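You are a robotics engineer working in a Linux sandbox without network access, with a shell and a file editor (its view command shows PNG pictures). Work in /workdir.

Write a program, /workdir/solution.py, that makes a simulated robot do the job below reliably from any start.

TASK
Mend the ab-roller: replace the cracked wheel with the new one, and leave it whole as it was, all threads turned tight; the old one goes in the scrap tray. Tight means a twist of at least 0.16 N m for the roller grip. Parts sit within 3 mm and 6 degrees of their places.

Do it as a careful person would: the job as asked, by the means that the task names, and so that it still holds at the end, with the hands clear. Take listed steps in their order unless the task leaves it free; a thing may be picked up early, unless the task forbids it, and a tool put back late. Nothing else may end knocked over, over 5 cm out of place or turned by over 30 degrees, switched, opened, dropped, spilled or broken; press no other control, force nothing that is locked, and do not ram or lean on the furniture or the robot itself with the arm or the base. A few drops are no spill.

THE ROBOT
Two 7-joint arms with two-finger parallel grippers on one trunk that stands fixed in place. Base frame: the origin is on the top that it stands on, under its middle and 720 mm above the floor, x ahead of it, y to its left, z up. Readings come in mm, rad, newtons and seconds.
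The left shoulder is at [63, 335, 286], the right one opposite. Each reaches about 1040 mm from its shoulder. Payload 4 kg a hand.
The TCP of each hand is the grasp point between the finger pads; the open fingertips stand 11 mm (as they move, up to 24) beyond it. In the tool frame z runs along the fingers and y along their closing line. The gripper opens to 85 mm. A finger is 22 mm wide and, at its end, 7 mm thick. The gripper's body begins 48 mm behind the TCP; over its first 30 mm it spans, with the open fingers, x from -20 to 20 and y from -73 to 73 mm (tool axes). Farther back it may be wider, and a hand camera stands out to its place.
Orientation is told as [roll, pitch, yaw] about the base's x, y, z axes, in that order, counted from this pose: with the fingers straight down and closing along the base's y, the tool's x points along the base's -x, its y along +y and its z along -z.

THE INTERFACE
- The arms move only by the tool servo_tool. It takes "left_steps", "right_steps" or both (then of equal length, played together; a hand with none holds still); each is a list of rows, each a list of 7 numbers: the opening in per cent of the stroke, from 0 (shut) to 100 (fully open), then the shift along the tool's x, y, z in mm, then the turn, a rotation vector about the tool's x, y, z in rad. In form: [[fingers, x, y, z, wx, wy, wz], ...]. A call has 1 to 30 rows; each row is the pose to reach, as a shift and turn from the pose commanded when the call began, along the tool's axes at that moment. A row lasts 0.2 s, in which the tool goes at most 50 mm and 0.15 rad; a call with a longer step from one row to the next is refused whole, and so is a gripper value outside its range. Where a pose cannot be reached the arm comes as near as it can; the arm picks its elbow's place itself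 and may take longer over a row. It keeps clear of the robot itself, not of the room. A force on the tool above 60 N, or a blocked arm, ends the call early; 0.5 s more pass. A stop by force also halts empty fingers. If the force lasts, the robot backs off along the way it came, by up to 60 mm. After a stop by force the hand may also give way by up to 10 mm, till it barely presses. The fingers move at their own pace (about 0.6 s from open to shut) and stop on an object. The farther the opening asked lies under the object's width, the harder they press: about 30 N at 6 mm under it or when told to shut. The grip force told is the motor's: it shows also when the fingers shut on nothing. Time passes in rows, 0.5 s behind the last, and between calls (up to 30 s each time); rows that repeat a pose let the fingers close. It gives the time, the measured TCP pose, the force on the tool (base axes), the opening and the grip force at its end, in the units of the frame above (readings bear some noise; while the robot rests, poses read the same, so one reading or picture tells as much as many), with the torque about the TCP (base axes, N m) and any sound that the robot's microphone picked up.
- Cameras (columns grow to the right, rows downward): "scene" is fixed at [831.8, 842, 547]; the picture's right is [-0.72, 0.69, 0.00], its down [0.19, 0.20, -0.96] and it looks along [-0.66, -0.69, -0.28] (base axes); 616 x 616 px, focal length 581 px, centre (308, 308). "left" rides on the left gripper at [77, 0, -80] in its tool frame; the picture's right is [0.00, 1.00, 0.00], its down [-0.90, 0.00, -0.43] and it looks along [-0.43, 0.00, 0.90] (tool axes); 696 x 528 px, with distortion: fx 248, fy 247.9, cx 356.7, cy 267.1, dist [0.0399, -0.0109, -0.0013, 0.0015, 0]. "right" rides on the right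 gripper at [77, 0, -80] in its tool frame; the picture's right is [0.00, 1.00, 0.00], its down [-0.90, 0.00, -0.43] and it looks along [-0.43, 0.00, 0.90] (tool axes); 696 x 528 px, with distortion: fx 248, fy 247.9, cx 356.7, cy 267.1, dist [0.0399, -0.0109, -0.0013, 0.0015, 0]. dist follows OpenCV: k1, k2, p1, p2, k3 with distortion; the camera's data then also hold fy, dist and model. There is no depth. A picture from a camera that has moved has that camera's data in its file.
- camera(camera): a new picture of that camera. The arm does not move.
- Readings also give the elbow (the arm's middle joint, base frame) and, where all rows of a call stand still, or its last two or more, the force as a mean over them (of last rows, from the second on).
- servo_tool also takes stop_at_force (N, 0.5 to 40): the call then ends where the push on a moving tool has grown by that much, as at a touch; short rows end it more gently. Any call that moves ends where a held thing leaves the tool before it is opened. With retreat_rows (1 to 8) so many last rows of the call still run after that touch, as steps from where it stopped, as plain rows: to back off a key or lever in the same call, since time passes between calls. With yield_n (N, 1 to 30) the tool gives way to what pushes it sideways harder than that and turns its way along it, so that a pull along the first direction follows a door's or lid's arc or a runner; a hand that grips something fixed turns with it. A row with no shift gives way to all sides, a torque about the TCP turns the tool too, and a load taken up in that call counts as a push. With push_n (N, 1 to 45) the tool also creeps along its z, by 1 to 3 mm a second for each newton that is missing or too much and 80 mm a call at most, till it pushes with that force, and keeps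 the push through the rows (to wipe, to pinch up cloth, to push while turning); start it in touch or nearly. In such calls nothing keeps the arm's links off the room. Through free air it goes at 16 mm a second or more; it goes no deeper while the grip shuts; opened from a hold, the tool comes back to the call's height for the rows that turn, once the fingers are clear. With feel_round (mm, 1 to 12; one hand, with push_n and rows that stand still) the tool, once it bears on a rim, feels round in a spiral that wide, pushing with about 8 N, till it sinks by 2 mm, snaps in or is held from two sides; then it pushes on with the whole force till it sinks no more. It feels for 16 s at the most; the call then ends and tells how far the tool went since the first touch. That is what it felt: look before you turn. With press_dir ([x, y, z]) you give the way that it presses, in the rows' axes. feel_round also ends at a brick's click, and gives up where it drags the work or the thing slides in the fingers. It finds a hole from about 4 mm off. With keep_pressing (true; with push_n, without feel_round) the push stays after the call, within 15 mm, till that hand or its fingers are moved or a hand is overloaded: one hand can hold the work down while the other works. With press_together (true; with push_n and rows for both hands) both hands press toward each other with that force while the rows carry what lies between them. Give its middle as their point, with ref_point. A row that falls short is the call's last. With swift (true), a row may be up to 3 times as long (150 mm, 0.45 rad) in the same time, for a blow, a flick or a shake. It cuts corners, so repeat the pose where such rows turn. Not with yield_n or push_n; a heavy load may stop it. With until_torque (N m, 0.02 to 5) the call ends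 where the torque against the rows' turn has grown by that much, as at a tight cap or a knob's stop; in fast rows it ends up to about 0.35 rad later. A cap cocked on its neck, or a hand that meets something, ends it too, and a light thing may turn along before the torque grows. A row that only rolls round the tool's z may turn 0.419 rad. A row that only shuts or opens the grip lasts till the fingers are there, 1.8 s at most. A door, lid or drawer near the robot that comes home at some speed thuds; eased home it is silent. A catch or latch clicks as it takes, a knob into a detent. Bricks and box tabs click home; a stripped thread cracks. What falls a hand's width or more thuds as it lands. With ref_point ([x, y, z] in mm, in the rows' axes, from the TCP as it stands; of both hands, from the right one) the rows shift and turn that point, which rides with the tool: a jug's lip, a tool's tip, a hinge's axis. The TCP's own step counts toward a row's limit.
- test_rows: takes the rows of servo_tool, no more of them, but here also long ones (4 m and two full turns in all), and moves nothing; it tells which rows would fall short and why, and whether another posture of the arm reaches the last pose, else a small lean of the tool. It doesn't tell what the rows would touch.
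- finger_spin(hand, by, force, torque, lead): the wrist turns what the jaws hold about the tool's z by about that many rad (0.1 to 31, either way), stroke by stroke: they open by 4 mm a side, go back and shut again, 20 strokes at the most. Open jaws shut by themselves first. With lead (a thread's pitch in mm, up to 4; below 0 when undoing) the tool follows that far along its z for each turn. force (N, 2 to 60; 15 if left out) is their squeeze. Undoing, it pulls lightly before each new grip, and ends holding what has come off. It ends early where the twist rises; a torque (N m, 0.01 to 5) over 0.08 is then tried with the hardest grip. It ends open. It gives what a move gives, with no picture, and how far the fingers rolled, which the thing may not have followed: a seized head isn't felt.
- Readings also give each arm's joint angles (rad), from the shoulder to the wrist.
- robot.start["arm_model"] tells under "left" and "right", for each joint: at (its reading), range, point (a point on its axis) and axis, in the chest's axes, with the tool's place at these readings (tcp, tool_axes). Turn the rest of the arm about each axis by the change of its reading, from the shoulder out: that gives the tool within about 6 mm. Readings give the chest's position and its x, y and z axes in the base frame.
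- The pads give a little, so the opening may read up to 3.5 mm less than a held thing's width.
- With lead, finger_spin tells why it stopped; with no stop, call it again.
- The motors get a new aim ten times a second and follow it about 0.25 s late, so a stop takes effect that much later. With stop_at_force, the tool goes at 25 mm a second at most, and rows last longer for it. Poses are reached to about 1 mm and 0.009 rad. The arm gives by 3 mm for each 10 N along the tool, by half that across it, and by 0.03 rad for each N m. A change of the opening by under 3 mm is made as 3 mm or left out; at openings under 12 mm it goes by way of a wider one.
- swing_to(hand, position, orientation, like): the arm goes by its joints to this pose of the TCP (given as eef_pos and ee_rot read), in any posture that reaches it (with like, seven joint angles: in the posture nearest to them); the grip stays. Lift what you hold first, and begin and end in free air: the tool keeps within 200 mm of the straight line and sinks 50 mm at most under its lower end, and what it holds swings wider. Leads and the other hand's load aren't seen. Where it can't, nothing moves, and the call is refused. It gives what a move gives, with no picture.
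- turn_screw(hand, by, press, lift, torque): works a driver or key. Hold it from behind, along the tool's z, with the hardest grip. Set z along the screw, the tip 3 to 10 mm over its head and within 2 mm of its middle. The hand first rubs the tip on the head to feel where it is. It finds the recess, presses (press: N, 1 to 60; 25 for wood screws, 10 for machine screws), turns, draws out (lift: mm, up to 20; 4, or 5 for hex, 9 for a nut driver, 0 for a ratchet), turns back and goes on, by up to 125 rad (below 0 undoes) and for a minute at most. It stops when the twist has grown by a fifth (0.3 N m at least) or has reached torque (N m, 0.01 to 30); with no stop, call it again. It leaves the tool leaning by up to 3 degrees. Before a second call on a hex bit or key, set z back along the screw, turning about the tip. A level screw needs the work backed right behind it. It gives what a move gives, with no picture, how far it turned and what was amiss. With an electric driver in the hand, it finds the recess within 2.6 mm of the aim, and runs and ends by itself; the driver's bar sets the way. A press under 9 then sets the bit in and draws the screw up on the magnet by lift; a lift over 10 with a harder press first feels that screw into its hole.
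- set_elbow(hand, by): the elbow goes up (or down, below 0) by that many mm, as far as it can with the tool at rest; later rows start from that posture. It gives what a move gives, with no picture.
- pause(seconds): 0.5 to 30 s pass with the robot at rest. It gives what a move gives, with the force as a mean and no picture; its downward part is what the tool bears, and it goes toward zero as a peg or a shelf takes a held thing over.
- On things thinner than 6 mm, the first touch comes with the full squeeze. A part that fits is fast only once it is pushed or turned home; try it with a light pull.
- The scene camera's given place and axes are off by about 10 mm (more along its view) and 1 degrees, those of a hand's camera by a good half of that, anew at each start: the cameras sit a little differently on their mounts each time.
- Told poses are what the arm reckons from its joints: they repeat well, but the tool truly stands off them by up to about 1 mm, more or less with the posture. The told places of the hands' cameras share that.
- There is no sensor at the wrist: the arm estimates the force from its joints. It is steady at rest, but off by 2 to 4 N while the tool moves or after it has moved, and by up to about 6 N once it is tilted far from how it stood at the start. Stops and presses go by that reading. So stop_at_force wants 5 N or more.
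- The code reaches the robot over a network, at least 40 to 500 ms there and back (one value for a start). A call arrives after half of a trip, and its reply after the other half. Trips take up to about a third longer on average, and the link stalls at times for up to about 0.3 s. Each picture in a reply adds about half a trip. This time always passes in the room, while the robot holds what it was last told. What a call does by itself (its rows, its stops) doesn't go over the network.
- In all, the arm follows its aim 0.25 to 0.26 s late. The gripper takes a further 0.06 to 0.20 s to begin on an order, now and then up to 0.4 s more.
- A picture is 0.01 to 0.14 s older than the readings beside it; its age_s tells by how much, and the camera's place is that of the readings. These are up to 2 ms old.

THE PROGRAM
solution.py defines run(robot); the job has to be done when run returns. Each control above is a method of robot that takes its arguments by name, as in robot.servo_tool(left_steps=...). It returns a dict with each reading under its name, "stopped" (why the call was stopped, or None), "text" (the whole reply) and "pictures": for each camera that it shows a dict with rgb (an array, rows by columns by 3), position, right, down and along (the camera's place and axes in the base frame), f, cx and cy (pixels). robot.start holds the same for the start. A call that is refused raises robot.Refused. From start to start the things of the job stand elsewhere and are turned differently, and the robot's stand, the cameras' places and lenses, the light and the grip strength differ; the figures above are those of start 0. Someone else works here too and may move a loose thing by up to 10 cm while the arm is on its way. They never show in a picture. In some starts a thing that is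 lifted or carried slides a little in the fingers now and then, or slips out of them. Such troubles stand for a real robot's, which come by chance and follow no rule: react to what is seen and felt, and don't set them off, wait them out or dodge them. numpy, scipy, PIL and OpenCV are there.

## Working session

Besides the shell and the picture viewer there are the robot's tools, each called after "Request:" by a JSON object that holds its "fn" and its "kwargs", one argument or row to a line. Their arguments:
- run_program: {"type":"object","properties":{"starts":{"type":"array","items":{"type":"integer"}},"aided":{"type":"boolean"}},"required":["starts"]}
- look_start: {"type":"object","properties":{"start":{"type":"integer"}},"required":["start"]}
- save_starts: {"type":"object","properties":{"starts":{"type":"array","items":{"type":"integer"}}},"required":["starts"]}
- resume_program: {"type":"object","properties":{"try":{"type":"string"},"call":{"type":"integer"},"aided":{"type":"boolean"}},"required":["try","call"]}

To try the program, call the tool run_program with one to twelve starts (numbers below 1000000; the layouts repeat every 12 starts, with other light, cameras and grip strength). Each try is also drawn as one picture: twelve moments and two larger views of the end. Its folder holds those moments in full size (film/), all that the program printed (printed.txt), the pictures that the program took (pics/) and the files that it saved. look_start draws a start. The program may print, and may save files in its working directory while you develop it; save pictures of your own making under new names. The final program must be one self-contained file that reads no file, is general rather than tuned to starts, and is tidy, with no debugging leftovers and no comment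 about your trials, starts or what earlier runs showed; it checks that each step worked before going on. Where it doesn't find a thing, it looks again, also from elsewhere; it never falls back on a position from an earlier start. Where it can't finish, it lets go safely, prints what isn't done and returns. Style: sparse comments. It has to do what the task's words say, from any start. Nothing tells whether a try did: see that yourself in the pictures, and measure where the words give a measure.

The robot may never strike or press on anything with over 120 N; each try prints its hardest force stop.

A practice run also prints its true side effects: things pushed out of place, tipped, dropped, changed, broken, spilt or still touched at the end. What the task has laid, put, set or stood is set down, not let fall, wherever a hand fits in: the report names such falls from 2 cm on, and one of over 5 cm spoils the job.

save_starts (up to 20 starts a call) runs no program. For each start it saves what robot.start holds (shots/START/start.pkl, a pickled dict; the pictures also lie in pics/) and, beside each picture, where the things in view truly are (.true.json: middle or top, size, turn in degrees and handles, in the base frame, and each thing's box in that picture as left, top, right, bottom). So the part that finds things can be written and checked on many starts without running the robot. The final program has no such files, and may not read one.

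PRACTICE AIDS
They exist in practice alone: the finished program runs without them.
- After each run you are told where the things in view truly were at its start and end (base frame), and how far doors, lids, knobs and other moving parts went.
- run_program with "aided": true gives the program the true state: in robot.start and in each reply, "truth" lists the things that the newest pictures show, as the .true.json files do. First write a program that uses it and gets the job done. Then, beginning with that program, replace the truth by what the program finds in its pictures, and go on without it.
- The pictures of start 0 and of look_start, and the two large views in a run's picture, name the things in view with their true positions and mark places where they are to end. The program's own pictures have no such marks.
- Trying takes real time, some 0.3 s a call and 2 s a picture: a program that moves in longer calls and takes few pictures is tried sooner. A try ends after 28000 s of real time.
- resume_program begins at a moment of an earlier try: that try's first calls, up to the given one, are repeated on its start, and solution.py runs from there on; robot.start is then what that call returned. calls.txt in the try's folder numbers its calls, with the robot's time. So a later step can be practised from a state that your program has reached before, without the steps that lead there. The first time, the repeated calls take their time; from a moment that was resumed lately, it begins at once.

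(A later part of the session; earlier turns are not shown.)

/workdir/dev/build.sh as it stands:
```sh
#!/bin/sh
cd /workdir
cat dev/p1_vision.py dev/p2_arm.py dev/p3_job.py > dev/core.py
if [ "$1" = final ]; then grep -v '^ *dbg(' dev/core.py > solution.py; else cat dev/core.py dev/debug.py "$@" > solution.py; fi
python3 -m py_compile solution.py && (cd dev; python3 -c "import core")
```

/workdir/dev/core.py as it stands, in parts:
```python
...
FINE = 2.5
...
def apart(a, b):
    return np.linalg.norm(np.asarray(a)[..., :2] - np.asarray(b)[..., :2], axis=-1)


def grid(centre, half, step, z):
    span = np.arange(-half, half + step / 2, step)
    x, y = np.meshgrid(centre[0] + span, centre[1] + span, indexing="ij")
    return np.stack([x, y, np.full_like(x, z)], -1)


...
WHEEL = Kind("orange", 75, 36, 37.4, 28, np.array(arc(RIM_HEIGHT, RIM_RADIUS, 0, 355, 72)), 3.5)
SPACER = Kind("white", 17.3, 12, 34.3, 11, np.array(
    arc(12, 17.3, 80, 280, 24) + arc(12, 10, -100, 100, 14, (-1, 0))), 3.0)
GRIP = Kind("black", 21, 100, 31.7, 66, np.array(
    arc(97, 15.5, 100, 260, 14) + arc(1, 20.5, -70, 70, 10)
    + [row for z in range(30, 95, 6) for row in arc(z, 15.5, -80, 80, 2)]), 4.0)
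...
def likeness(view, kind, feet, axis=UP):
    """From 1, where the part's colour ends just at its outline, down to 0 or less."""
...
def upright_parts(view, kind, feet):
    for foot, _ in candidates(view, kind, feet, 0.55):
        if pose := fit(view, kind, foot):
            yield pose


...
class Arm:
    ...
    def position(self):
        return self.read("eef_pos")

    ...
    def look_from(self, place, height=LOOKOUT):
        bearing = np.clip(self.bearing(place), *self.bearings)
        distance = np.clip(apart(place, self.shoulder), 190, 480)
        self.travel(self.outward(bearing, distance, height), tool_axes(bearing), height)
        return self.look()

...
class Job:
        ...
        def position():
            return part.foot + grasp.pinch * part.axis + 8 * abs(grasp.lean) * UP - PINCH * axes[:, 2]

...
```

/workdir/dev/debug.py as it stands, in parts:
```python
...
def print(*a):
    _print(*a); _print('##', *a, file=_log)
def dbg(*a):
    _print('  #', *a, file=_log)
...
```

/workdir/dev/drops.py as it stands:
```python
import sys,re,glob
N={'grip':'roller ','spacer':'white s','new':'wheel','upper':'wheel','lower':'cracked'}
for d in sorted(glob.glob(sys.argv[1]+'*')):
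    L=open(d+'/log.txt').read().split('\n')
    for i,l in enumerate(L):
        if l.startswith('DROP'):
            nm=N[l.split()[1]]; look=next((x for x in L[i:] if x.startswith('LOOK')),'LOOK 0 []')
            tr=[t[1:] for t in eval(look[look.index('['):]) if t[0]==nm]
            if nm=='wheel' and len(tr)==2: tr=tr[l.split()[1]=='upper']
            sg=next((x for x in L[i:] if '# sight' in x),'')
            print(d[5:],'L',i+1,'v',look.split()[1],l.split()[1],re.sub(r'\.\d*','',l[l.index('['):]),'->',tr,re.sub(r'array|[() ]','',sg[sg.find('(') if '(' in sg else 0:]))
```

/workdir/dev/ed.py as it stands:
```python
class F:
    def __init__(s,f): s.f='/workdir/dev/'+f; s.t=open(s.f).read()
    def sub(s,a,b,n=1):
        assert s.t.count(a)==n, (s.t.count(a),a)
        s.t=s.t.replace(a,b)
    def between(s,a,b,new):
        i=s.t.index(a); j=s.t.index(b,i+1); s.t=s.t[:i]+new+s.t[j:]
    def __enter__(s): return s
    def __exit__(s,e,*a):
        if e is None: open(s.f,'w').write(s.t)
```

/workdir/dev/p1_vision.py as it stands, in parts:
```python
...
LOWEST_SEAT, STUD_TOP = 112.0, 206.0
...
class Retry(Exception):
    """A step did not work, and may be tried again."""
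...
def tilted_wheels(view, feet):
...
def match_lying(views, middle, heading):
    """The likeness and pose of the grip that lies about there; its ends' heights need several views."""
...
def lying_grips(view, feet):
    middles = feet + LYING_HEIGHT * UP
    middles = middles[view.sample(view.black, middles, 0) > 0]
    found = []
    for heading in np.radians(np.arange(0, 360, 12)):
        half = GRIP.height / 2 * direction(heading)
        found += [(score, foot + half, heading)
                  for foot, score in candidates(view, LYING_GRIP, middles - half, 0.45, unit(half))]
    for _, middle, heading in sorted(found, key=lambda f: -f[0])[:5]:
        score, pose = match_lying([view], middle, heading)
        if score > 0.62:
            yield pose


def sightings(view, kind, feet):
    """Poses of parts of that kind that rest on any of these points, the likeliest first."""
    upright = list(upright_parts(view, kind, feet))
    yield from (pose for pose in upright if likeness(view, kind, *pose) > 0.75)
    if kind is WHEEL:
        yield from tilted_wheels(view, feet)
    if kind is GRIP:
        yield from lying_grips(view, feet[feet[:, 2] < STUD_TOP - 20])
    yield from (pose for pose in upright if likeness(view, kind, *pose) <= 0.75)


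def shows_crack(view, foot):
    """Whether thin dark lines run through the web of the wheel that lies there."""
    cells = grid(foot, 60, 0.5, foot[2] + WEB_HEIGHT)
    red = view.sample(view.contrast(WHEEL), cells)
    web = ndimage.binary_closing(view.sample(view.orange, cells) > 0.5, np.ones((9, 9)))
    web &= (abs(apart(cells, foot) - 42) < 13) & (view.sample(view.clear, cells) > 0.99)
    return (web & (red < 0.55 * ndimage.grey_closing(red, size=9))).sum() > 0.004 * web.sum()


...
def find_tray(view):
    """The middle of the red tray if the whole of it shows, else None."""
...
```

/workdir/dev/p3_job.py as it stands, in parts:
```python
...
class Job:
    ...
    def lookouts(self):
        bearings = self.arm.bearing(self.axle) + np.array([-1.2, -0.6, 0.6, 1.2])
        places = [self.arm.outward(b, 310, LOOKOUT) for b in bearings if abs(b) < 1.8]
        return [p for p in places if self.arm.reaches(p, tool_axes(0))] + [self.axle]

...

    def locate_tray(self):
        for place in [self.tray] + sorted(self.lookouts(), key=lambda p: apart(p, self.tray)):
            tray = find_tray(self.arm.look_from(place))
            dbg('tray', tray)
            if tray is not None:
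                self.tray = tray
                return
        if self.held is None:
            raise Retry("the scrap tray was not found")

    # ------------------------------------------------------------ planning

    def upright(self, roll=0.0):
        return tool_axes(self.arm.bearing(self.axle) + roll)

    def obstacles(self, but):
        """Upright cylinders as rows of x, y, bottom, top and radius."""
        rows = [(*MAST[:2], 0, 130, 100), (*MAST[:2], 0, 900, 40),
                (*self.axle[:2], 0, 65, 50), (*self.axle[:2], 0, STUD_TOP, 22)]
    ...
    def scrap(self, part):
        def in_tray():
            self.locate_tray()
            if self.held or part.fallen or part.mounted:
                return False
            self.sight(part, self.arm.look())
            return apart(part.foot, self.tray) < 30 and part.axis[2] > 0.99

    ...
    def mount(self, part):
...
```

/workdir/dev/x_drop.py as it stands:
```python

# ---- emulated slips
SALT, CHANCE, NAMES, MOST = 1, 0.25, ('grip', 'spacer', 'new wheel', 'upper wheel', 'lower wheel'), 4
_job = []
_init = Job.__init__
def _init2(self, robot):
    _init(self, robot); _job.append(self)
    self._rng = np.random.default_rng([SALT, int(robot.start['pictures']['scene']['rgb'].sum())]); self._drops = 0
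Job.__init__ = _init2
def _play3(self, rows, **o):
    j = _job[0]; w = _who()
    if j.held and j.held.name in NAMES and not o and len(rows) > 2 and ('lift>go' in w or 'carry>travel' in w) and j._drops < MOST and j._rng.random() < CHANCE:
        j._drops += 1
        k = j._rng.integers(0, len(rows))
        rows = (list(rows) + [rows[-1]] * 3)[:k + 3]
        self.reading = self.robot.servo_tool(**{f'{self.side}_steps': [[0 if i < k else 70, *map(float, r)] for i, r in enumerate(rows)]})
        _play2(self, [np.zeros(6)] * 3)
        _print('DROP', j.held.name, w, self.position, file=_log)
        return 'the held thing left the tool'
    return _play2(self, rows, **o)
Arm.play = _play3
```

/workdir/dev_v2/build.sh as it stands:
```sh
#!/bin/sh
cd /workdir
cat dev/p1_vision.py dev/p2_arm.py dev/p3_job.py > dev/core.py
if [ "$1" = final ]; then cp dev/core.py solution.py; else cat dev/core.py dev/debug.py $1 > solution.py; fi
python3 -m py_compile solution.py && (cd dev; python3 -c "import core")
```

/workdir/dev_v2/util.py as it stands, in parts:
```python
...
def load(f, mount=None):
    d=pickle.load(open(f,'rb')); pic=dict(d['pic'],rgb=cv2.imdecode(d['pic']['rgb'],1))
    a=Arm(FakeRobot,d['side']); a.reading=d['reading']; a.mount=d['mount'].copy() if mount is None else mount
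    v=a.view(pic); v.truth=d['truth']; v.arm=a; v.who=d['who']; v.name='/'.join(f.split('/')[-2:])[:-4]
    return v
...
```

```bash
cd /workdir; cat > dev/t_up.py <<'E'
from util import *
R={}
for f in sorted(glob.glob('runs/01[3-9]*/v*.pkl')+glob.glob('runs/02*/v*.pkl')):
    d=pickle.load(open(f,'rb'))
    if not d.get('truth') or 'who' not in d or 'hold' in d['who'] or 'look_from' in d['who']: continue
    for name,kind in (('roller grip',GRIP),('white spacer',SPACER),('wheel',WHEEL),('cracked wheel',WHEEL)):
        T=[t for t in d['truth'] if t['name']==name and 'centre' in t and 0<t['centre'][2]<60 and t['tilt']<5 and apart(d['reading'][d['side']+'_eef_pos'],t["centre"])<35]
        if not T: continue
        v=load(f); c=np.array(T[0]['centre']); z=c[2]-kind.height/2
        P=list(upright_parts(v,kind,grid(c,130,FINE,z).reshape(-1,3)))
        up=likeness(v,kind,*P[0]) if P else 0
        R.setdefault((name,v.arm.position[2]-z>kind.held_height+45),[]).append((up,apart(P[0][0],c) if P else 0))
        if up<0.76: print(v.name,name,v.who[-30:],v.arm.position,c,round(float(up),2))
for k,r in R.items(): r=np.array(r); print(k,len(r),np.percentile(r[:,0],[0,10,50]),r[:,1].max().round(1))
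E
time timeout 400 python3 -u dev/t_up.py
```

```text
017_start12/v039 white spacer ke><genexpr>>reach_round>stays [317.9  49.   25.8] [316.  51.   6.] 0.74
019_start0/v037 white spacer ke><genexpr>>reach_round>stays [276.   13.9  28.7] [268.  16.   6.] 0.0
019_start0/v041 white spacer ke><genexpr>>reach_round>stays [274.5  13.5  28.7] [268.  16.   6.] 0.0
019_start0/v045 white spacer ke><genexpr>>reach_round>stays [275.5  13.1  28.5] [268.  16.   6.] 0.0
019_start0/v049 white spacer ke><genexpr>>reach_round>stays [275.3  14.2  27.6] [268.  16.   6.] 0.0
019_start0/v053 white spacer ke><genexpr>>reach_round>stays [276.1  13.6  27.9] [268.  16.   6.] 0.0
019_start0/v057 white spacer ke><genexpr>>reach_round>stays [276.3  12.9  28.3] [268.  16.   6.] 0.0
019_start0/v061 white spacer ke><genexpr>>reach_round>stays [275.7  13.8  28.6] [268.  16.   6.] 0.0
019_start0/v065 white spacer ke><genexpr>>reach_round>stays [276.3  12.8  28.4] [268.  16.   6.] 0.0
019_start0/v069 white spacer ke><genexpr>>reach_round>stays [275.3  13.5  28.9] [268.  16.   6.] 0.0
019_start0/v073 white spacer ke><genexpr>>reach_round>stays [275.2  13.1  28.4] [268.  16.   6.] 0.0
019_start0/v077 white spacer ke><genexpr>>reach_round>stays [275.6  13.1  28.9] [268.  16.   6.] 0.0
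019_start0/v081 white spacer ke><genexpr>>reach_round>stays [275.7  13.3  28.7] [268.  16.   6.] 0.0
019_start0/v085 white spacer ke><genexpr>>reach_round>stays [275.4  12.7  27.7] [268.  16.   6.] 0.0
019_start0/v089 white spacer ke><genexpr>>reach_round>stays [276.1  13.7  27.8] [268.  16.   6.] 0.0
019_start0/v093 white spacer ke><genexpr>>reach_round>stays [275.9  13.5  28. ] [268.  16.   6.] 0.0
019_start0/v097 white spacer ke><genexpr>>reach_round>stays [275.4  13.8  28.4] [268.  16.   6.] 0.0
019_start0/v101 white spacer ke><genexpr>>reach_round>stays [276.9  13.4  28.2] [268.  16.   6.] 0.0
019_start0/v105 white spacer ke><genexpr>>reach_round>stays [276.   13.2  28.2] [268.  16.   6.] 0.0
019_start0/v109 white spacer ke><genexpr>>reach_round>stays [276.1  14.   27.8] [268.  16.   6.] 0.0
019_start0/v113 white spacer ke><genexpr>>reach_round>stays [275.4  12.7  28.6] [268.  16.   6.] 0.0
019_start0/v117 white spacer ke><genexpr>>reach_round>stays [275.3  12.9  28.5] [268.  16.   6.] 0.0
019_start0/v121 white spacer ke><genexpr>>reach_round>stays [276.3  13.9  27.5] [268.  16.   6.] 0.0
019_start0/v125 white spacer ke><genexpr>>reach_round>stays [275.3  13.9  28.2] [268.  16.   6.] 0.0
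019_start0/v129 white spacer ke><genexpr>>reach_round>stays [275.8  12.5  28.4] [268.  16.   6.] 0.0
019_start0/v133 white spacer ke><genexpr>>reach_round>stays [275.5  13.   28.4] [268.  16.   6.] 0.0
019_start0/v137 white spacer ke><genexpr>>reach_round>stays [275.7  13.1  28.9] [268.  16.   6.] 0.0
019_start0/v141 white spacer ke><genexpr>>reach_round>stays [275.6  13.7  27.8] [268.  16.   6.] 0.0
019_start0/v145 white spacer ke><genexpr>>reach_round>stays [275.   14.1  28.4] [268.  16.   6.] 0.0
019_start0/v149 white spacer ke><genexpr>>reach_round>stays [275.4  13.   27.6] [268.  16.   6.] 0.0
019_start0/v153 white spacer ke><genexpr>>reach_round>stays [275.5  13.8  28.6] [268.  16.   6.] 0.0
019_start0/v157 white spacer ke><genexpr>>reach_round>stays [275.7  13.4  28.6] [268.  16.   6.] 0.0
019_start0/v161 white spacer ke><genexpr>>reach_round>stays [275.2  12.8  28.4] [268.  16.   6.] 0.0
019_start0/v165 white spacer ke><genexpr>>reach_round>stays [275.9  13.5  28.1] [268.  16.   6.] 0.0
019_start0/v169 white spacer ke><genexpr>>reach_round>stays [276.   13.3  28.1] [268.  16.   6.] 0.0
019_start0/v173 white spacer ke><genexpr>>reach_round>stays [275.   12.9  27.9] [268.  16.   6.] 0.0
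019_start0/v177 white spacer ke><genexpr>>reach_round>stays [275.5  13.1  28.3] [268.  16.   6.] 0.0
('roller grip', np.True_) 68 [0.85 0.88 0.97] 2.8
('white spacer', np.True_) 83 [0.93 0.94 1.  ] 2.9
('wheel', np.True_) 86 [0.98 1.   1.  ] 3.3
('cracked wheel', np.True_) 24 [1. 1. 1.] 2.9
('roller grip', np.False_) 23 [0.82 0.86 0.94] 2.9
('wheel', np.False_) 36 [0.88 0.9  1.  ] 2.3
('white spacer', np.False_) 48 [0. 0. 0.] 3.2
real	0m34.295s
user	0m33.445s
sys	0m0.832s
```

```bash
cd /workdir/dev; python3 - <<'E'
from ed import F
with F('p1_vision.py') as f:
    f.between('def sightings(','def shows_crack(','''def sightings(view, kind, feet):
    """Poses of parts of that kind that rest on any of these points, the likeliest first."""
    poses = list(upright_parts(view, kind, feet))
    if kind is GRIP:
        rated = [(likeness(view, GRIP, *pose) + 0.1, pose) for pose in poses]
        rated += islice(lying_grips(view, feet[feet[:, 2] < STUD_TOP - 20]), 2)
        poses = [pose for _, pose in sorted(rated, key=lambda r: -r[0])]
    yield from poses
    if kind is WHEEL:
        yield from tilted_wheels(view, feet)


''')
    f.between('    for _, middle, heading in sorted(found','def sightings(','''    for _ in range(min(len(found), 3)):
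        _, middle, heading = max(found, key=lambda f: f[0])
        score, pose = match_lying([view], middle, heading)
        if score > 0.62:
            yield score, pose
        if not (found := [f for f in found if apart(f[1], middle) > 40]):
            return


''')
with F('p3_job.py') as f:
    f.between('    def locate_tray(','    # ------------------------------------------------------------ planning','''    def locate_tray(self):
        for place in [self.tray] + sorted(self.lookouts(), key=lambda p: apart(p, self.tray)):
            tray = find_tray(self.arm.look_from(place))
            dbg('tray', tray)
            if tray is not None:
                self.tray = tray
                return True
        return False

''')
    f.sub('''            self.locate_tray()
            if self.held or part.fallen''','''            if not self.locate_tray():
                if self.held:
                    self.mount(part)  # in the hand it blocks the view
                raise Retry("the scrap tray was not found")
            if self.held or part.fallen''')
E
cat > x_tray.py <<'E'

_take = Job.take
def _take2(self, part, goal=None):
    _take(self, part, goal)
    if part is self.lower_wheel and not hasattr(self, '_t'):
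        self._t = 1; self.tray = self.tray + [45, 20, 0]
Job.take = _take2
SALT, CHANCE, NAMES, MOST = 5, 0.25, ('spacer', 'new wheel', 'upper wheel', 'lower wheel'), 3
E
sed -i "s/and not o and len(rows) > 2 and ('lift>go' in w or/and o.get('stop_at_force', 12) == 12 and 'push_n' not in o and len(rows) > 2 and ('lift>go' in w or 'lift>rise' in w or/" x_drop.py
cd ..; dev/build.sh dev/x_drop.py dev/x_tray.py
```

```text
(no output)
```

Request:
{"fn": "run_program", "kwargs": {
  "starts": [0,2,9,11],
  "aided": true
}}

```text
start 0: the program ran to its end; ended at 805 s after 379 calls; force stops 0; side effects: none; picture: runs/027_start0/film.png
truly, at the start (base frame, mm): wheel middle [231.0, -156.0, 18.0], turned 144.0 degrees; wheel middle [151.0, -20.0, 166.0], turned 90.0 degrees; white spacer middle [150.0, -20.0, 190.0], turned 90.0 degrees; roller grip middle [151.0, -20.0, 246.0], turned 90.0 degrees; cracked wheel middle [151.0, -20.0, 130.0], turned 90.0 degrees; scrap top [241.0, 230.0, 4.0], turned 90.0 degrees
truly, at the end (base frame, mm): wheel middle [150.0, -21.0, 130.0], turned 139.0 degrees; wheel middle [151.0, -20.0, 166.0], turned 90.0 degrees; white spacer middle [150.0, -20.0, 190.0], turned 6.0 degrees; roller grip middle [151.0, -20.0, 246.0], turned -140.0 degrees; cracked wheel middle [242.0, 231.0, 22.0], turned 137.0 degrees; scrap top [240.0, 230.0, 4.0], turned 90.0 degrees; scrap tray middle [240.0, 230.0, 18.0], turned 90.0 degrees; red wound rope middle [249.0, -505.0, 16.0], turned 93.0 degrees
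truly, parts that move: yellow prize box left inner wall turns from 90 (shut) to 0 (open) degrees: 0 at the start, 0 to 0 on the way, 0 at the end; yellow prize box left wall top turns from 90 (shut) to 0 (open) degrees: 0 at the start, 0 to 0 on the way, 0 at the end; yellow prize box left outer wall turns from 90 (shut) to 0 (open) degrees: -0 at the start, -0 to -0 on the way, -0 at the end; yellow prize box left front ear turns from 90 (shut) to 0 (open) degrees: -0 at the start, -0 to -0 on the way, -0 at the end; yellow prize box left back ear turns from 90 (shut) to 0 (open) degrees: 0 at the start, 0 to 0 on the way, 0 at the end; yellow prize box left lid wing turns from 90 (shut) to 0 (open) degrees: 0 at the start, 0 to 0 on the way, 0 at the end
Trouble: the left hand did not arrive (the held thing left the tool)
Trouble: the left hand did not arrive (the held thing left the tool)
Trouble: something is in the way of the lower wheel
Trouble: the scrap tray was not found
Trouble: the left hand did not arrive (the held thing left the tool)
Done: the roller has its new wheel, its grip is tight, and the old wheel lies in the tray.

start 2: the program ran to its end; ended at 401 s after 227 calls; force stops 0; side effects: none; picture: runs/027_start2/film.png
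truly, at the start (base frame, mm): wheel middle [77.0, -733.0, 18.0], turned -8.0 degrees; wheel middle [150.0, -520.0, 166.0], turned 90.0 degrees; white spacer middle [150.0, -520.0, 190.0], turned 90.0 degrees; roller grip middle [150.0, -520.0, 246.0], turned 90.0 degrees; cracked wheel middle [150.0, -520.0, 130.0], turned 90.0 degrees; scrap top [240.0, -270.0, 4.0], turned 90.0 degrees
truly, at the end (base frame, mm): wheel middle [77.0, -733.0, 18.0], turned -8.0 degrees; wheel middle [-129.0, -676.0, 18.0], turned 36.0 degrees; white spacer middle [217.0, -831.0, 6.0], turned 112.0 degrees; roller grip middle [260.0, -696.0, 50.0], turned 164.0 degrees; cracked wheel middle [258.0, -254.0, 37.0], turned 172.0 degrees; scrap top [240.0, -270.0, 4.0], turned 90.0 degrees
truly, parts that move: yellow prize box left inner wall turns from 90 (shut) to 0 (open) degrees: 0 at the start, 0 to 0 on the way, 0 at the end
Trouble: the right hand did not arrive (the held thing left the tool)
Trouble: the scrap tray was not found
Trouble: the scrap tray was not found
Trouble: the scrap tray was not found
Trouble: the scrap tray was not found
Trouble: the scrap tray was not found
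Stopped, as a step kept failing. Not done: scrapping the cracked wheel; mounting the wheels and the spacer; screwing the grip on tight.

start 9: the program ran to its end; ended at 778 s after 391 calls; force stops 0; side effects: none; picture: runs/027_start9/film.png
truly, at the start (base frame, mm): wheel middle [149.0, -167.0, 18.0], turned -114.0 degrees; wheel middle [150.0, -20.0, 166.0], turned 90.0 degrees; white spacer middle [150.0, -20.0, 190.0], turned 90.0 degrees; roller grip middle [150.0, -20.0, 246.0], turned 90.0 degrees; cracked wheel middle [150.0, -20.0, 130.0], turned 90.0 degrees; scrap top [241.0, 230.0, 4.0], turned 90.0 degrees
truly, at the end (base frame, mm): wheel middle [151.0, -20.0, 130.0], turned -111.0 degrees; wheel middle [150.0, -21.0, 166.0], turned 90.0 degrees; white spacer middle [150.0, -19.0, 190.0], turned -14.0 degrees; roller grip middle [150.0, -20.0, 246.0], turned -107.0 degrees; cracked wheel middle [242.0, 229.0, 22.0], turned 139.0 degrees; scrap top [241.0, 230.0, 4.0], turned 90.0 degrees; scrap tray middle [241.0, 230.0, 18.0], turned 90.0 degrees; red wound rope middle [248.0, -505.0, 16.0], turned 93.0 degrees
truly, parts that move: yellow prize box left inner wall turns from 90 (shut) to 0 (open) degrees: 0 at the start, 0 to 0 on the way, 0 at the end
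Trouble: the left hand did not arrive (the held thing left the tool)
Trouble: something is in the way of the lower wheel
Trouble: the scrap tray was not found
Trouble: the left hand did not arrive (the held thing left the tool)
Trouble: the lower wheel slipped from the fingers
Done: the roller has its new wheel, its grip is tight, and the old wheel lies in the tray.

start 11: the program ran to its end; ended at 770 s after 419 calls; force stops 0; side effects: none; picture: runs/027_start11/film.png
truly, at the start (base frame, mm): wheel middle [195.0, -798.0, 18.0], turned -152.0 degrees; wheel middle [201.0, -570.0, 166.0], turned 90.0 degrees; white spacer middle [200.0, -570.0, 190.0], turned 90.0 degrees; roller grip middle [201.0, -570.0, 246.0], turned 90.0 degrees; cracked wheel middle [201.0, -570.0, 130.0], turned 90.0 degrees; scrap top [291.0, -320.0, 4.0], turned 90.0 degrees
truly, at the end (base frame, mm): wheel middle [200.0, -570.0, 130.0], turned -138.0 degrees; wheel middle [200.0, -569.0, 166.0], turned 81.0 degrees; white spacer middle [201.0, -570.0, 190.0], turned 70.0 degrees; roller grip middle [201.0, -570.0, 246.0], turned -168.0 degrees; cracked wheel middle [292.0, -319.0, 22.0], turned 151.0 degrees; scrap top [291.0, -318.0, 4.0], turned 90.0 degrees; scrap tray middle [291.0, -318.0, 18.0], turned 90.0 degrees; yellow prize box right front ear middle [380.0, 455.0, 2.0], turned to -0.0 degrees (shut 90.0, open 0.0)
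truly, parts that move: yellow prize box right front ear turns from 90 (shut) to 0 (open) degrees: -0 at the start, -0 to -0 on the way, -0 at the end; yellow prize box left inner wall turns from 90 (shut) to 0 (open) degrees: 0 at the start, 0 to 0 on the way, 0 at the end; yellow prize box left wall top turns from 90 (shut) to 0 (open) degrees: 0 at the start, 0 to 0 on the way, 0 at the end; yellow prize box front wall turns from 90 (shut) to 0 (open) degrees: 0 at the start, 0 to 0 on the way, 0 at the end; yellow prize box right outer wall turns from 90 (shut) to 0 (open) degrees: -0 at the start, -0 to -0 on the way, -0 at the end
Trouble: the right hand did not arrive (stopped in row 11 (right hand): the held thing left the tool)
Trouble: the right hand did not arrive (stopped in row 15 (right hand): the held thing left the tool)
Trouble: the right hand did not arrive (the held thing left the tool)
Trouble: the lower wheel slipped from the fingers
Done: the roller has its new wheel, its grip is tight, and the old wheel lies in the tray.
```

```bash
cd /workdir/dev; python3 - <<'E'
from ed import F
with F('p3_job.py') as f:
    f.sub('''                if self.held:
                    self.mount(part)  # in the hand it blocks the view
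''','''                if self.held or part.fallen:
                    self.mount(part)  # back on the axle it can't hide the tray
''')
E
cat > x_late.py <<'E'

SALT, CHANCE, NAMES, MOST = 7, 0.3, (), 3
_scrap = Job.scrap
def _scrap2(self, part):
    global NAMES
    _scrap(self, part); NAMES = ('spacer', 'new wheel', 'upper wheel', 'grip')
Job.scrap = _scrap2
E
cd ..; python3 dev/drops.py runs/027 | cut -c1-130; dev/build.sh dev/x_drop.py dev/x_late.py
```

```text
027_start0 L 117 v 13 spacer [291  36 262] -> [([225, -1, 6], 108, 180)] [225.82,-0.71,0.],[0.,0.,1.]
027_start0 L 151 v 19 upper [310 446 188 ] -> [([306, 448, 18], -169, 0)] [306.07,449.05,0.],[0.,0.,1.]
027_start0 L 230 v 33 lower [247 228 131] -> [([250, 227, 22], 138, 0)] [250.03,228.47,4.],[0.,0.,1.]
027_start11 L 228 v 34 lower [ 334 -430  284] -> [([310, -483, 36], 120, 14)] [301.94,-474.25,0.],[0.,0.,1.]
027_start11 L 280 v 46 lower [ 311  -489  156] -> [([310, -486, 35], 118, 14)] [310.53,-485.21,0.],[0.,0.,1.]
027_start11 L 282 v 46 lower [ 317 -513  233] -> [([310, -486, 35], 118, 14)] [310.53,-485.21,0.],[0.,0.,1.]
027_start2 L 180 v 23 lower [ 287 -248  108] -> [([258, -254, 37], 172, 12)] [262.02,-252.9,19.37],[-0.22,-0.01,0.97]
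027_start9 L 118 v 13 spacer [334 151 261] -> [([306, 102, 6], 138, 0)] [305.95,101.68,0.],[0.,0.,1.]
027_start9 L 227 v 32 lower [244 228 108] -> [([246, 228, 22], 138, 0)] [245.75,227.71,4.],[0.,0.,1.]
027_start9 L 256 v 38 lower [247 226 132] -> [([245, 228, 22], 139, 0)] [244.93,227.59,4.],[0.,0.,1.]
```

Request:
{"fn": "run_program", "kwargs": {
  "starts": [4,5,8,10],
  "aided": true
}}

```text
start 4: the program ran to its end; ended at 753 s after 402 calls; force stops 0; side effects: none; picture: runs/028_start4/film.png
truly, at the start (base frame, mm): wheel middle [310.0, -249.0, 18.0], turned 149.0 degrees; wheel middle [150.0, -20.0, 166.0], turned 90.0 degrees; white spacer middle [150.0, -20.0, 190.0], turned 90.0 degrees; roller grip middle [150.0, -20.0, 246.0], turned 90.0 degrees; cracked wheel middle [150.0, -20.0, 130.0], turned 90.0 degrees; scrap top [241.0, 230.0, 4.0], turned 90.0 degrees
truly, at the end (base frame, mm): wheel middle [150.0, -19.0, 130.0], turned -123.0 degrees; wheel middle [150.0, -20.0, 166.0], turned -143.0 degrees; white spacer middle [150.0, -20.0, 190.0], turned 71.0 degrees; roller grip middle [150.0, -20.0, 246.0], turned -105.0 degrees; cracked wheel middle [241.0, 231.0, 22.0], turned 137.0 degrees; scrap top [241.0, 230.0, 4.0], turned 90.0 degrees; scrap tray middle [241.0, 230.0, 18.0], turned 90.0 degrees; red wound rope middle [248.0, -505.0, 16.0], turned 93.0 degrees
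truly, parts that move: yellow prize box left inner wall turns from 90 (shut) to 0 (open) degrees: 0 at the start, 0 to 0 on the way, 0 at the end
Trouble: the left hand did not arrive (the held thing left the tool)
Trouble: the left hand did not arrive (the held thing left the tool)
Trouble: the left hand did not arrive (the held thing left the tool)
Done: the roller has its new wheel, its grip is tight, and the old wheel lies in the tray.

start 5: the program ran to its end; ended at 760 s after 369 calls; force stops 0; side effects: none; picture: runs/028_start5/film.png
truly, at the start (base frame, mm): wheel middle [173.0, -729.0, 18.0], turned -115.0 degrees; wheel middle [151.0, -520.0, 166.0], turned 90.0 degrees; white spacer middle [150.0, -520.0, 190.0], turned 90.0 degrees; roller grip middle [151.0, -520.0, 246.0], turned 90.0 degrees; cracked wheel middle [151.0, -520.0, 130.0], turned 90.0 degrees; scrap top [241.0, -270.0, 4.0], turned 90.0 degrees
truly, at the end (base frame, mm): wheel middle [151.0, -520.0, 130.0], turned -101.0 degrees; wheel middle [151.0, -520.0, 166.0], turned 90.0 degrees; white spacer middle [150.0, -519.0, 190.0], turned 88.0 degrees; roller grip middle [151.0, -520.0, 246.0], turned 42.0 degrees; cracked wheel middle [242.0, -270.0, 22.0], turned 173.0 degrees; scrap top [241.0, -270.0, 4.0], turned 90.0 degrees; scrap tray middle [241.0, -270.0, 18.0], turned 90.0 degrees
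truly, parts that move: yellow prize box left inner wall turns from 90 (shut) to 0 (open) degrees: 0 at the start, 0 to 0 on the way, 0 at the end; yellow prize box front wall turns from 90 (shut) to 0 (open) degrees: 0 at the start, 0 to 0 on the way, 0 at the end; yellow prize box right front ear turns from 90 (shut) to 0 (open) degrees: -0 at the start, -0 to -0 on the way, -0 at the end
Trouble: the new wheel slipped from the fingers
Trouble: the right hand did not arrive (the held thing left the tool)
Trouble: the right hand did not arrive (the held thing left the tool)
Done: the roller has its new wheel, its grip is tight, and the old wheel lies in the tray.

start 8: the program ran to its end; ended at 701 s after 354 calls; force stops 0; side effects: none; picture: runs/028_start8/film.png
truly, at the start (base frame, mm): wheel middle [158.0, -731.0, 18.0], turned 58.0 degrees; wheel middle [150.0, -520.0, 166.0], turned 90.0 degrees; white spacer middle [150.0, -520.0, 190.0], turned 90.0 degrees; roller grip middle [150.0, -520.0, 246.0], turned 90.0 degrees; cracked wheel middle [150.0, -520.0, 130.0], turned 90.0 degrees; scrap top [240.0, -270.0, 4.0], turned 90.0 degrees
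truly, at the end (base frame, mm): wheel middle [150.0, -520.0, 130.0], turned 64.0 degrees; wheel middle [150.0, -521.0, 166.0], turned 86.0 degrees; white spacer middle [150.0, -519.0, 190.0], turned 89.0 degrees; roller grip middle [150.0, -520.0, 246.0], turned -108.0 degrees; cracked wheel middle [242.0, -270.0, 22.0], turned 173.0 degrees; scrap top [240.0, -270.0, 4.0], turned 90.0 degrees; scrap tray middle [240.0, -270.0, 18.0], turned 90.0 degrees; yellow prize box right front ear middle [330.0, 505.0, 2.0], turned to -0.0 degrees (shut 90.0, open 0.0)
truly, parts that move: yellow prize box right front ear turns from 90 (shut) to 0 (open) degrees: -0 at the start, -0 to -0 on the way, -0 at the end; yellow prize box left inner wall turns from 90 (shut) to 0 (open) degrees: 0 at the start, 0 to 0 on the way, 0 at the end
Trouble: the right hand did not arrive (the held thing left the tool)
Trouble: the upper wheel slipped from the fingers
Trouble: the upper wheel slipped from the fingers
Done: the roller has its new wheel, its grip is tight, and the old wheel lies in the tray.

start 10: the program ran to its end; ended at 758 s after 367 calls; force stops 0; side effects: none; picture: runs/028_start10/film.png
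truly, at the start (base frame, mm): wheel middle [109.0, -746.0, 18.0], turned -128.0 degrees; wheel middle [151.0, -520.0, 166.0], turned 90.0 degrees; white spacer middle [150.0, -520.0, 190.0], turned 90.0 degrees; roller grip middle [151.0, -520.0, 246.0], turned 90.0 degrees; cracked wheel middle [151.0, -520.0, 130.0], turned 90.0 degrees; scrap top [241.0, -270.0, 4.0], turned 90.0 degrees
truly, at the end (base frame, mm): wheel middle [150.0, -520.0, 130.0], turned -109.0 degrees; wheel middle [151.0, -520.0, 166.0], turned -155.0 degrees; white spacer middle [150.0, -520.0, 190.0], turned 44.0 degrees; roller grip middle [151.0, -520.0, 246.0], turned -108.0 degrees; cracked wheel middle [244.0, -269.0, 22.0], turned 173.0 degrees; scrap top [240.0, -270.0, 4.0], turned 90.0 degrees; scrap tray middle [240.0, -270.0, 18.0], turned 90.0 degrees
truly, parts that move: yellow prize box left inner wall turns from 90 (shut) to 0 (open) degrees: 0 at the start, 0 to 0 on the way, 0 at the end
Trouble: the upper wheel slipped from the fingers
Trouble: the right hand did not arrive (the held thing left the tool)
Trouble: the right hand did not arrive (the held thing left the tool)
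Done: the roller has its new wheel, its grip is tight, and the old wheel lies in the tray.
```

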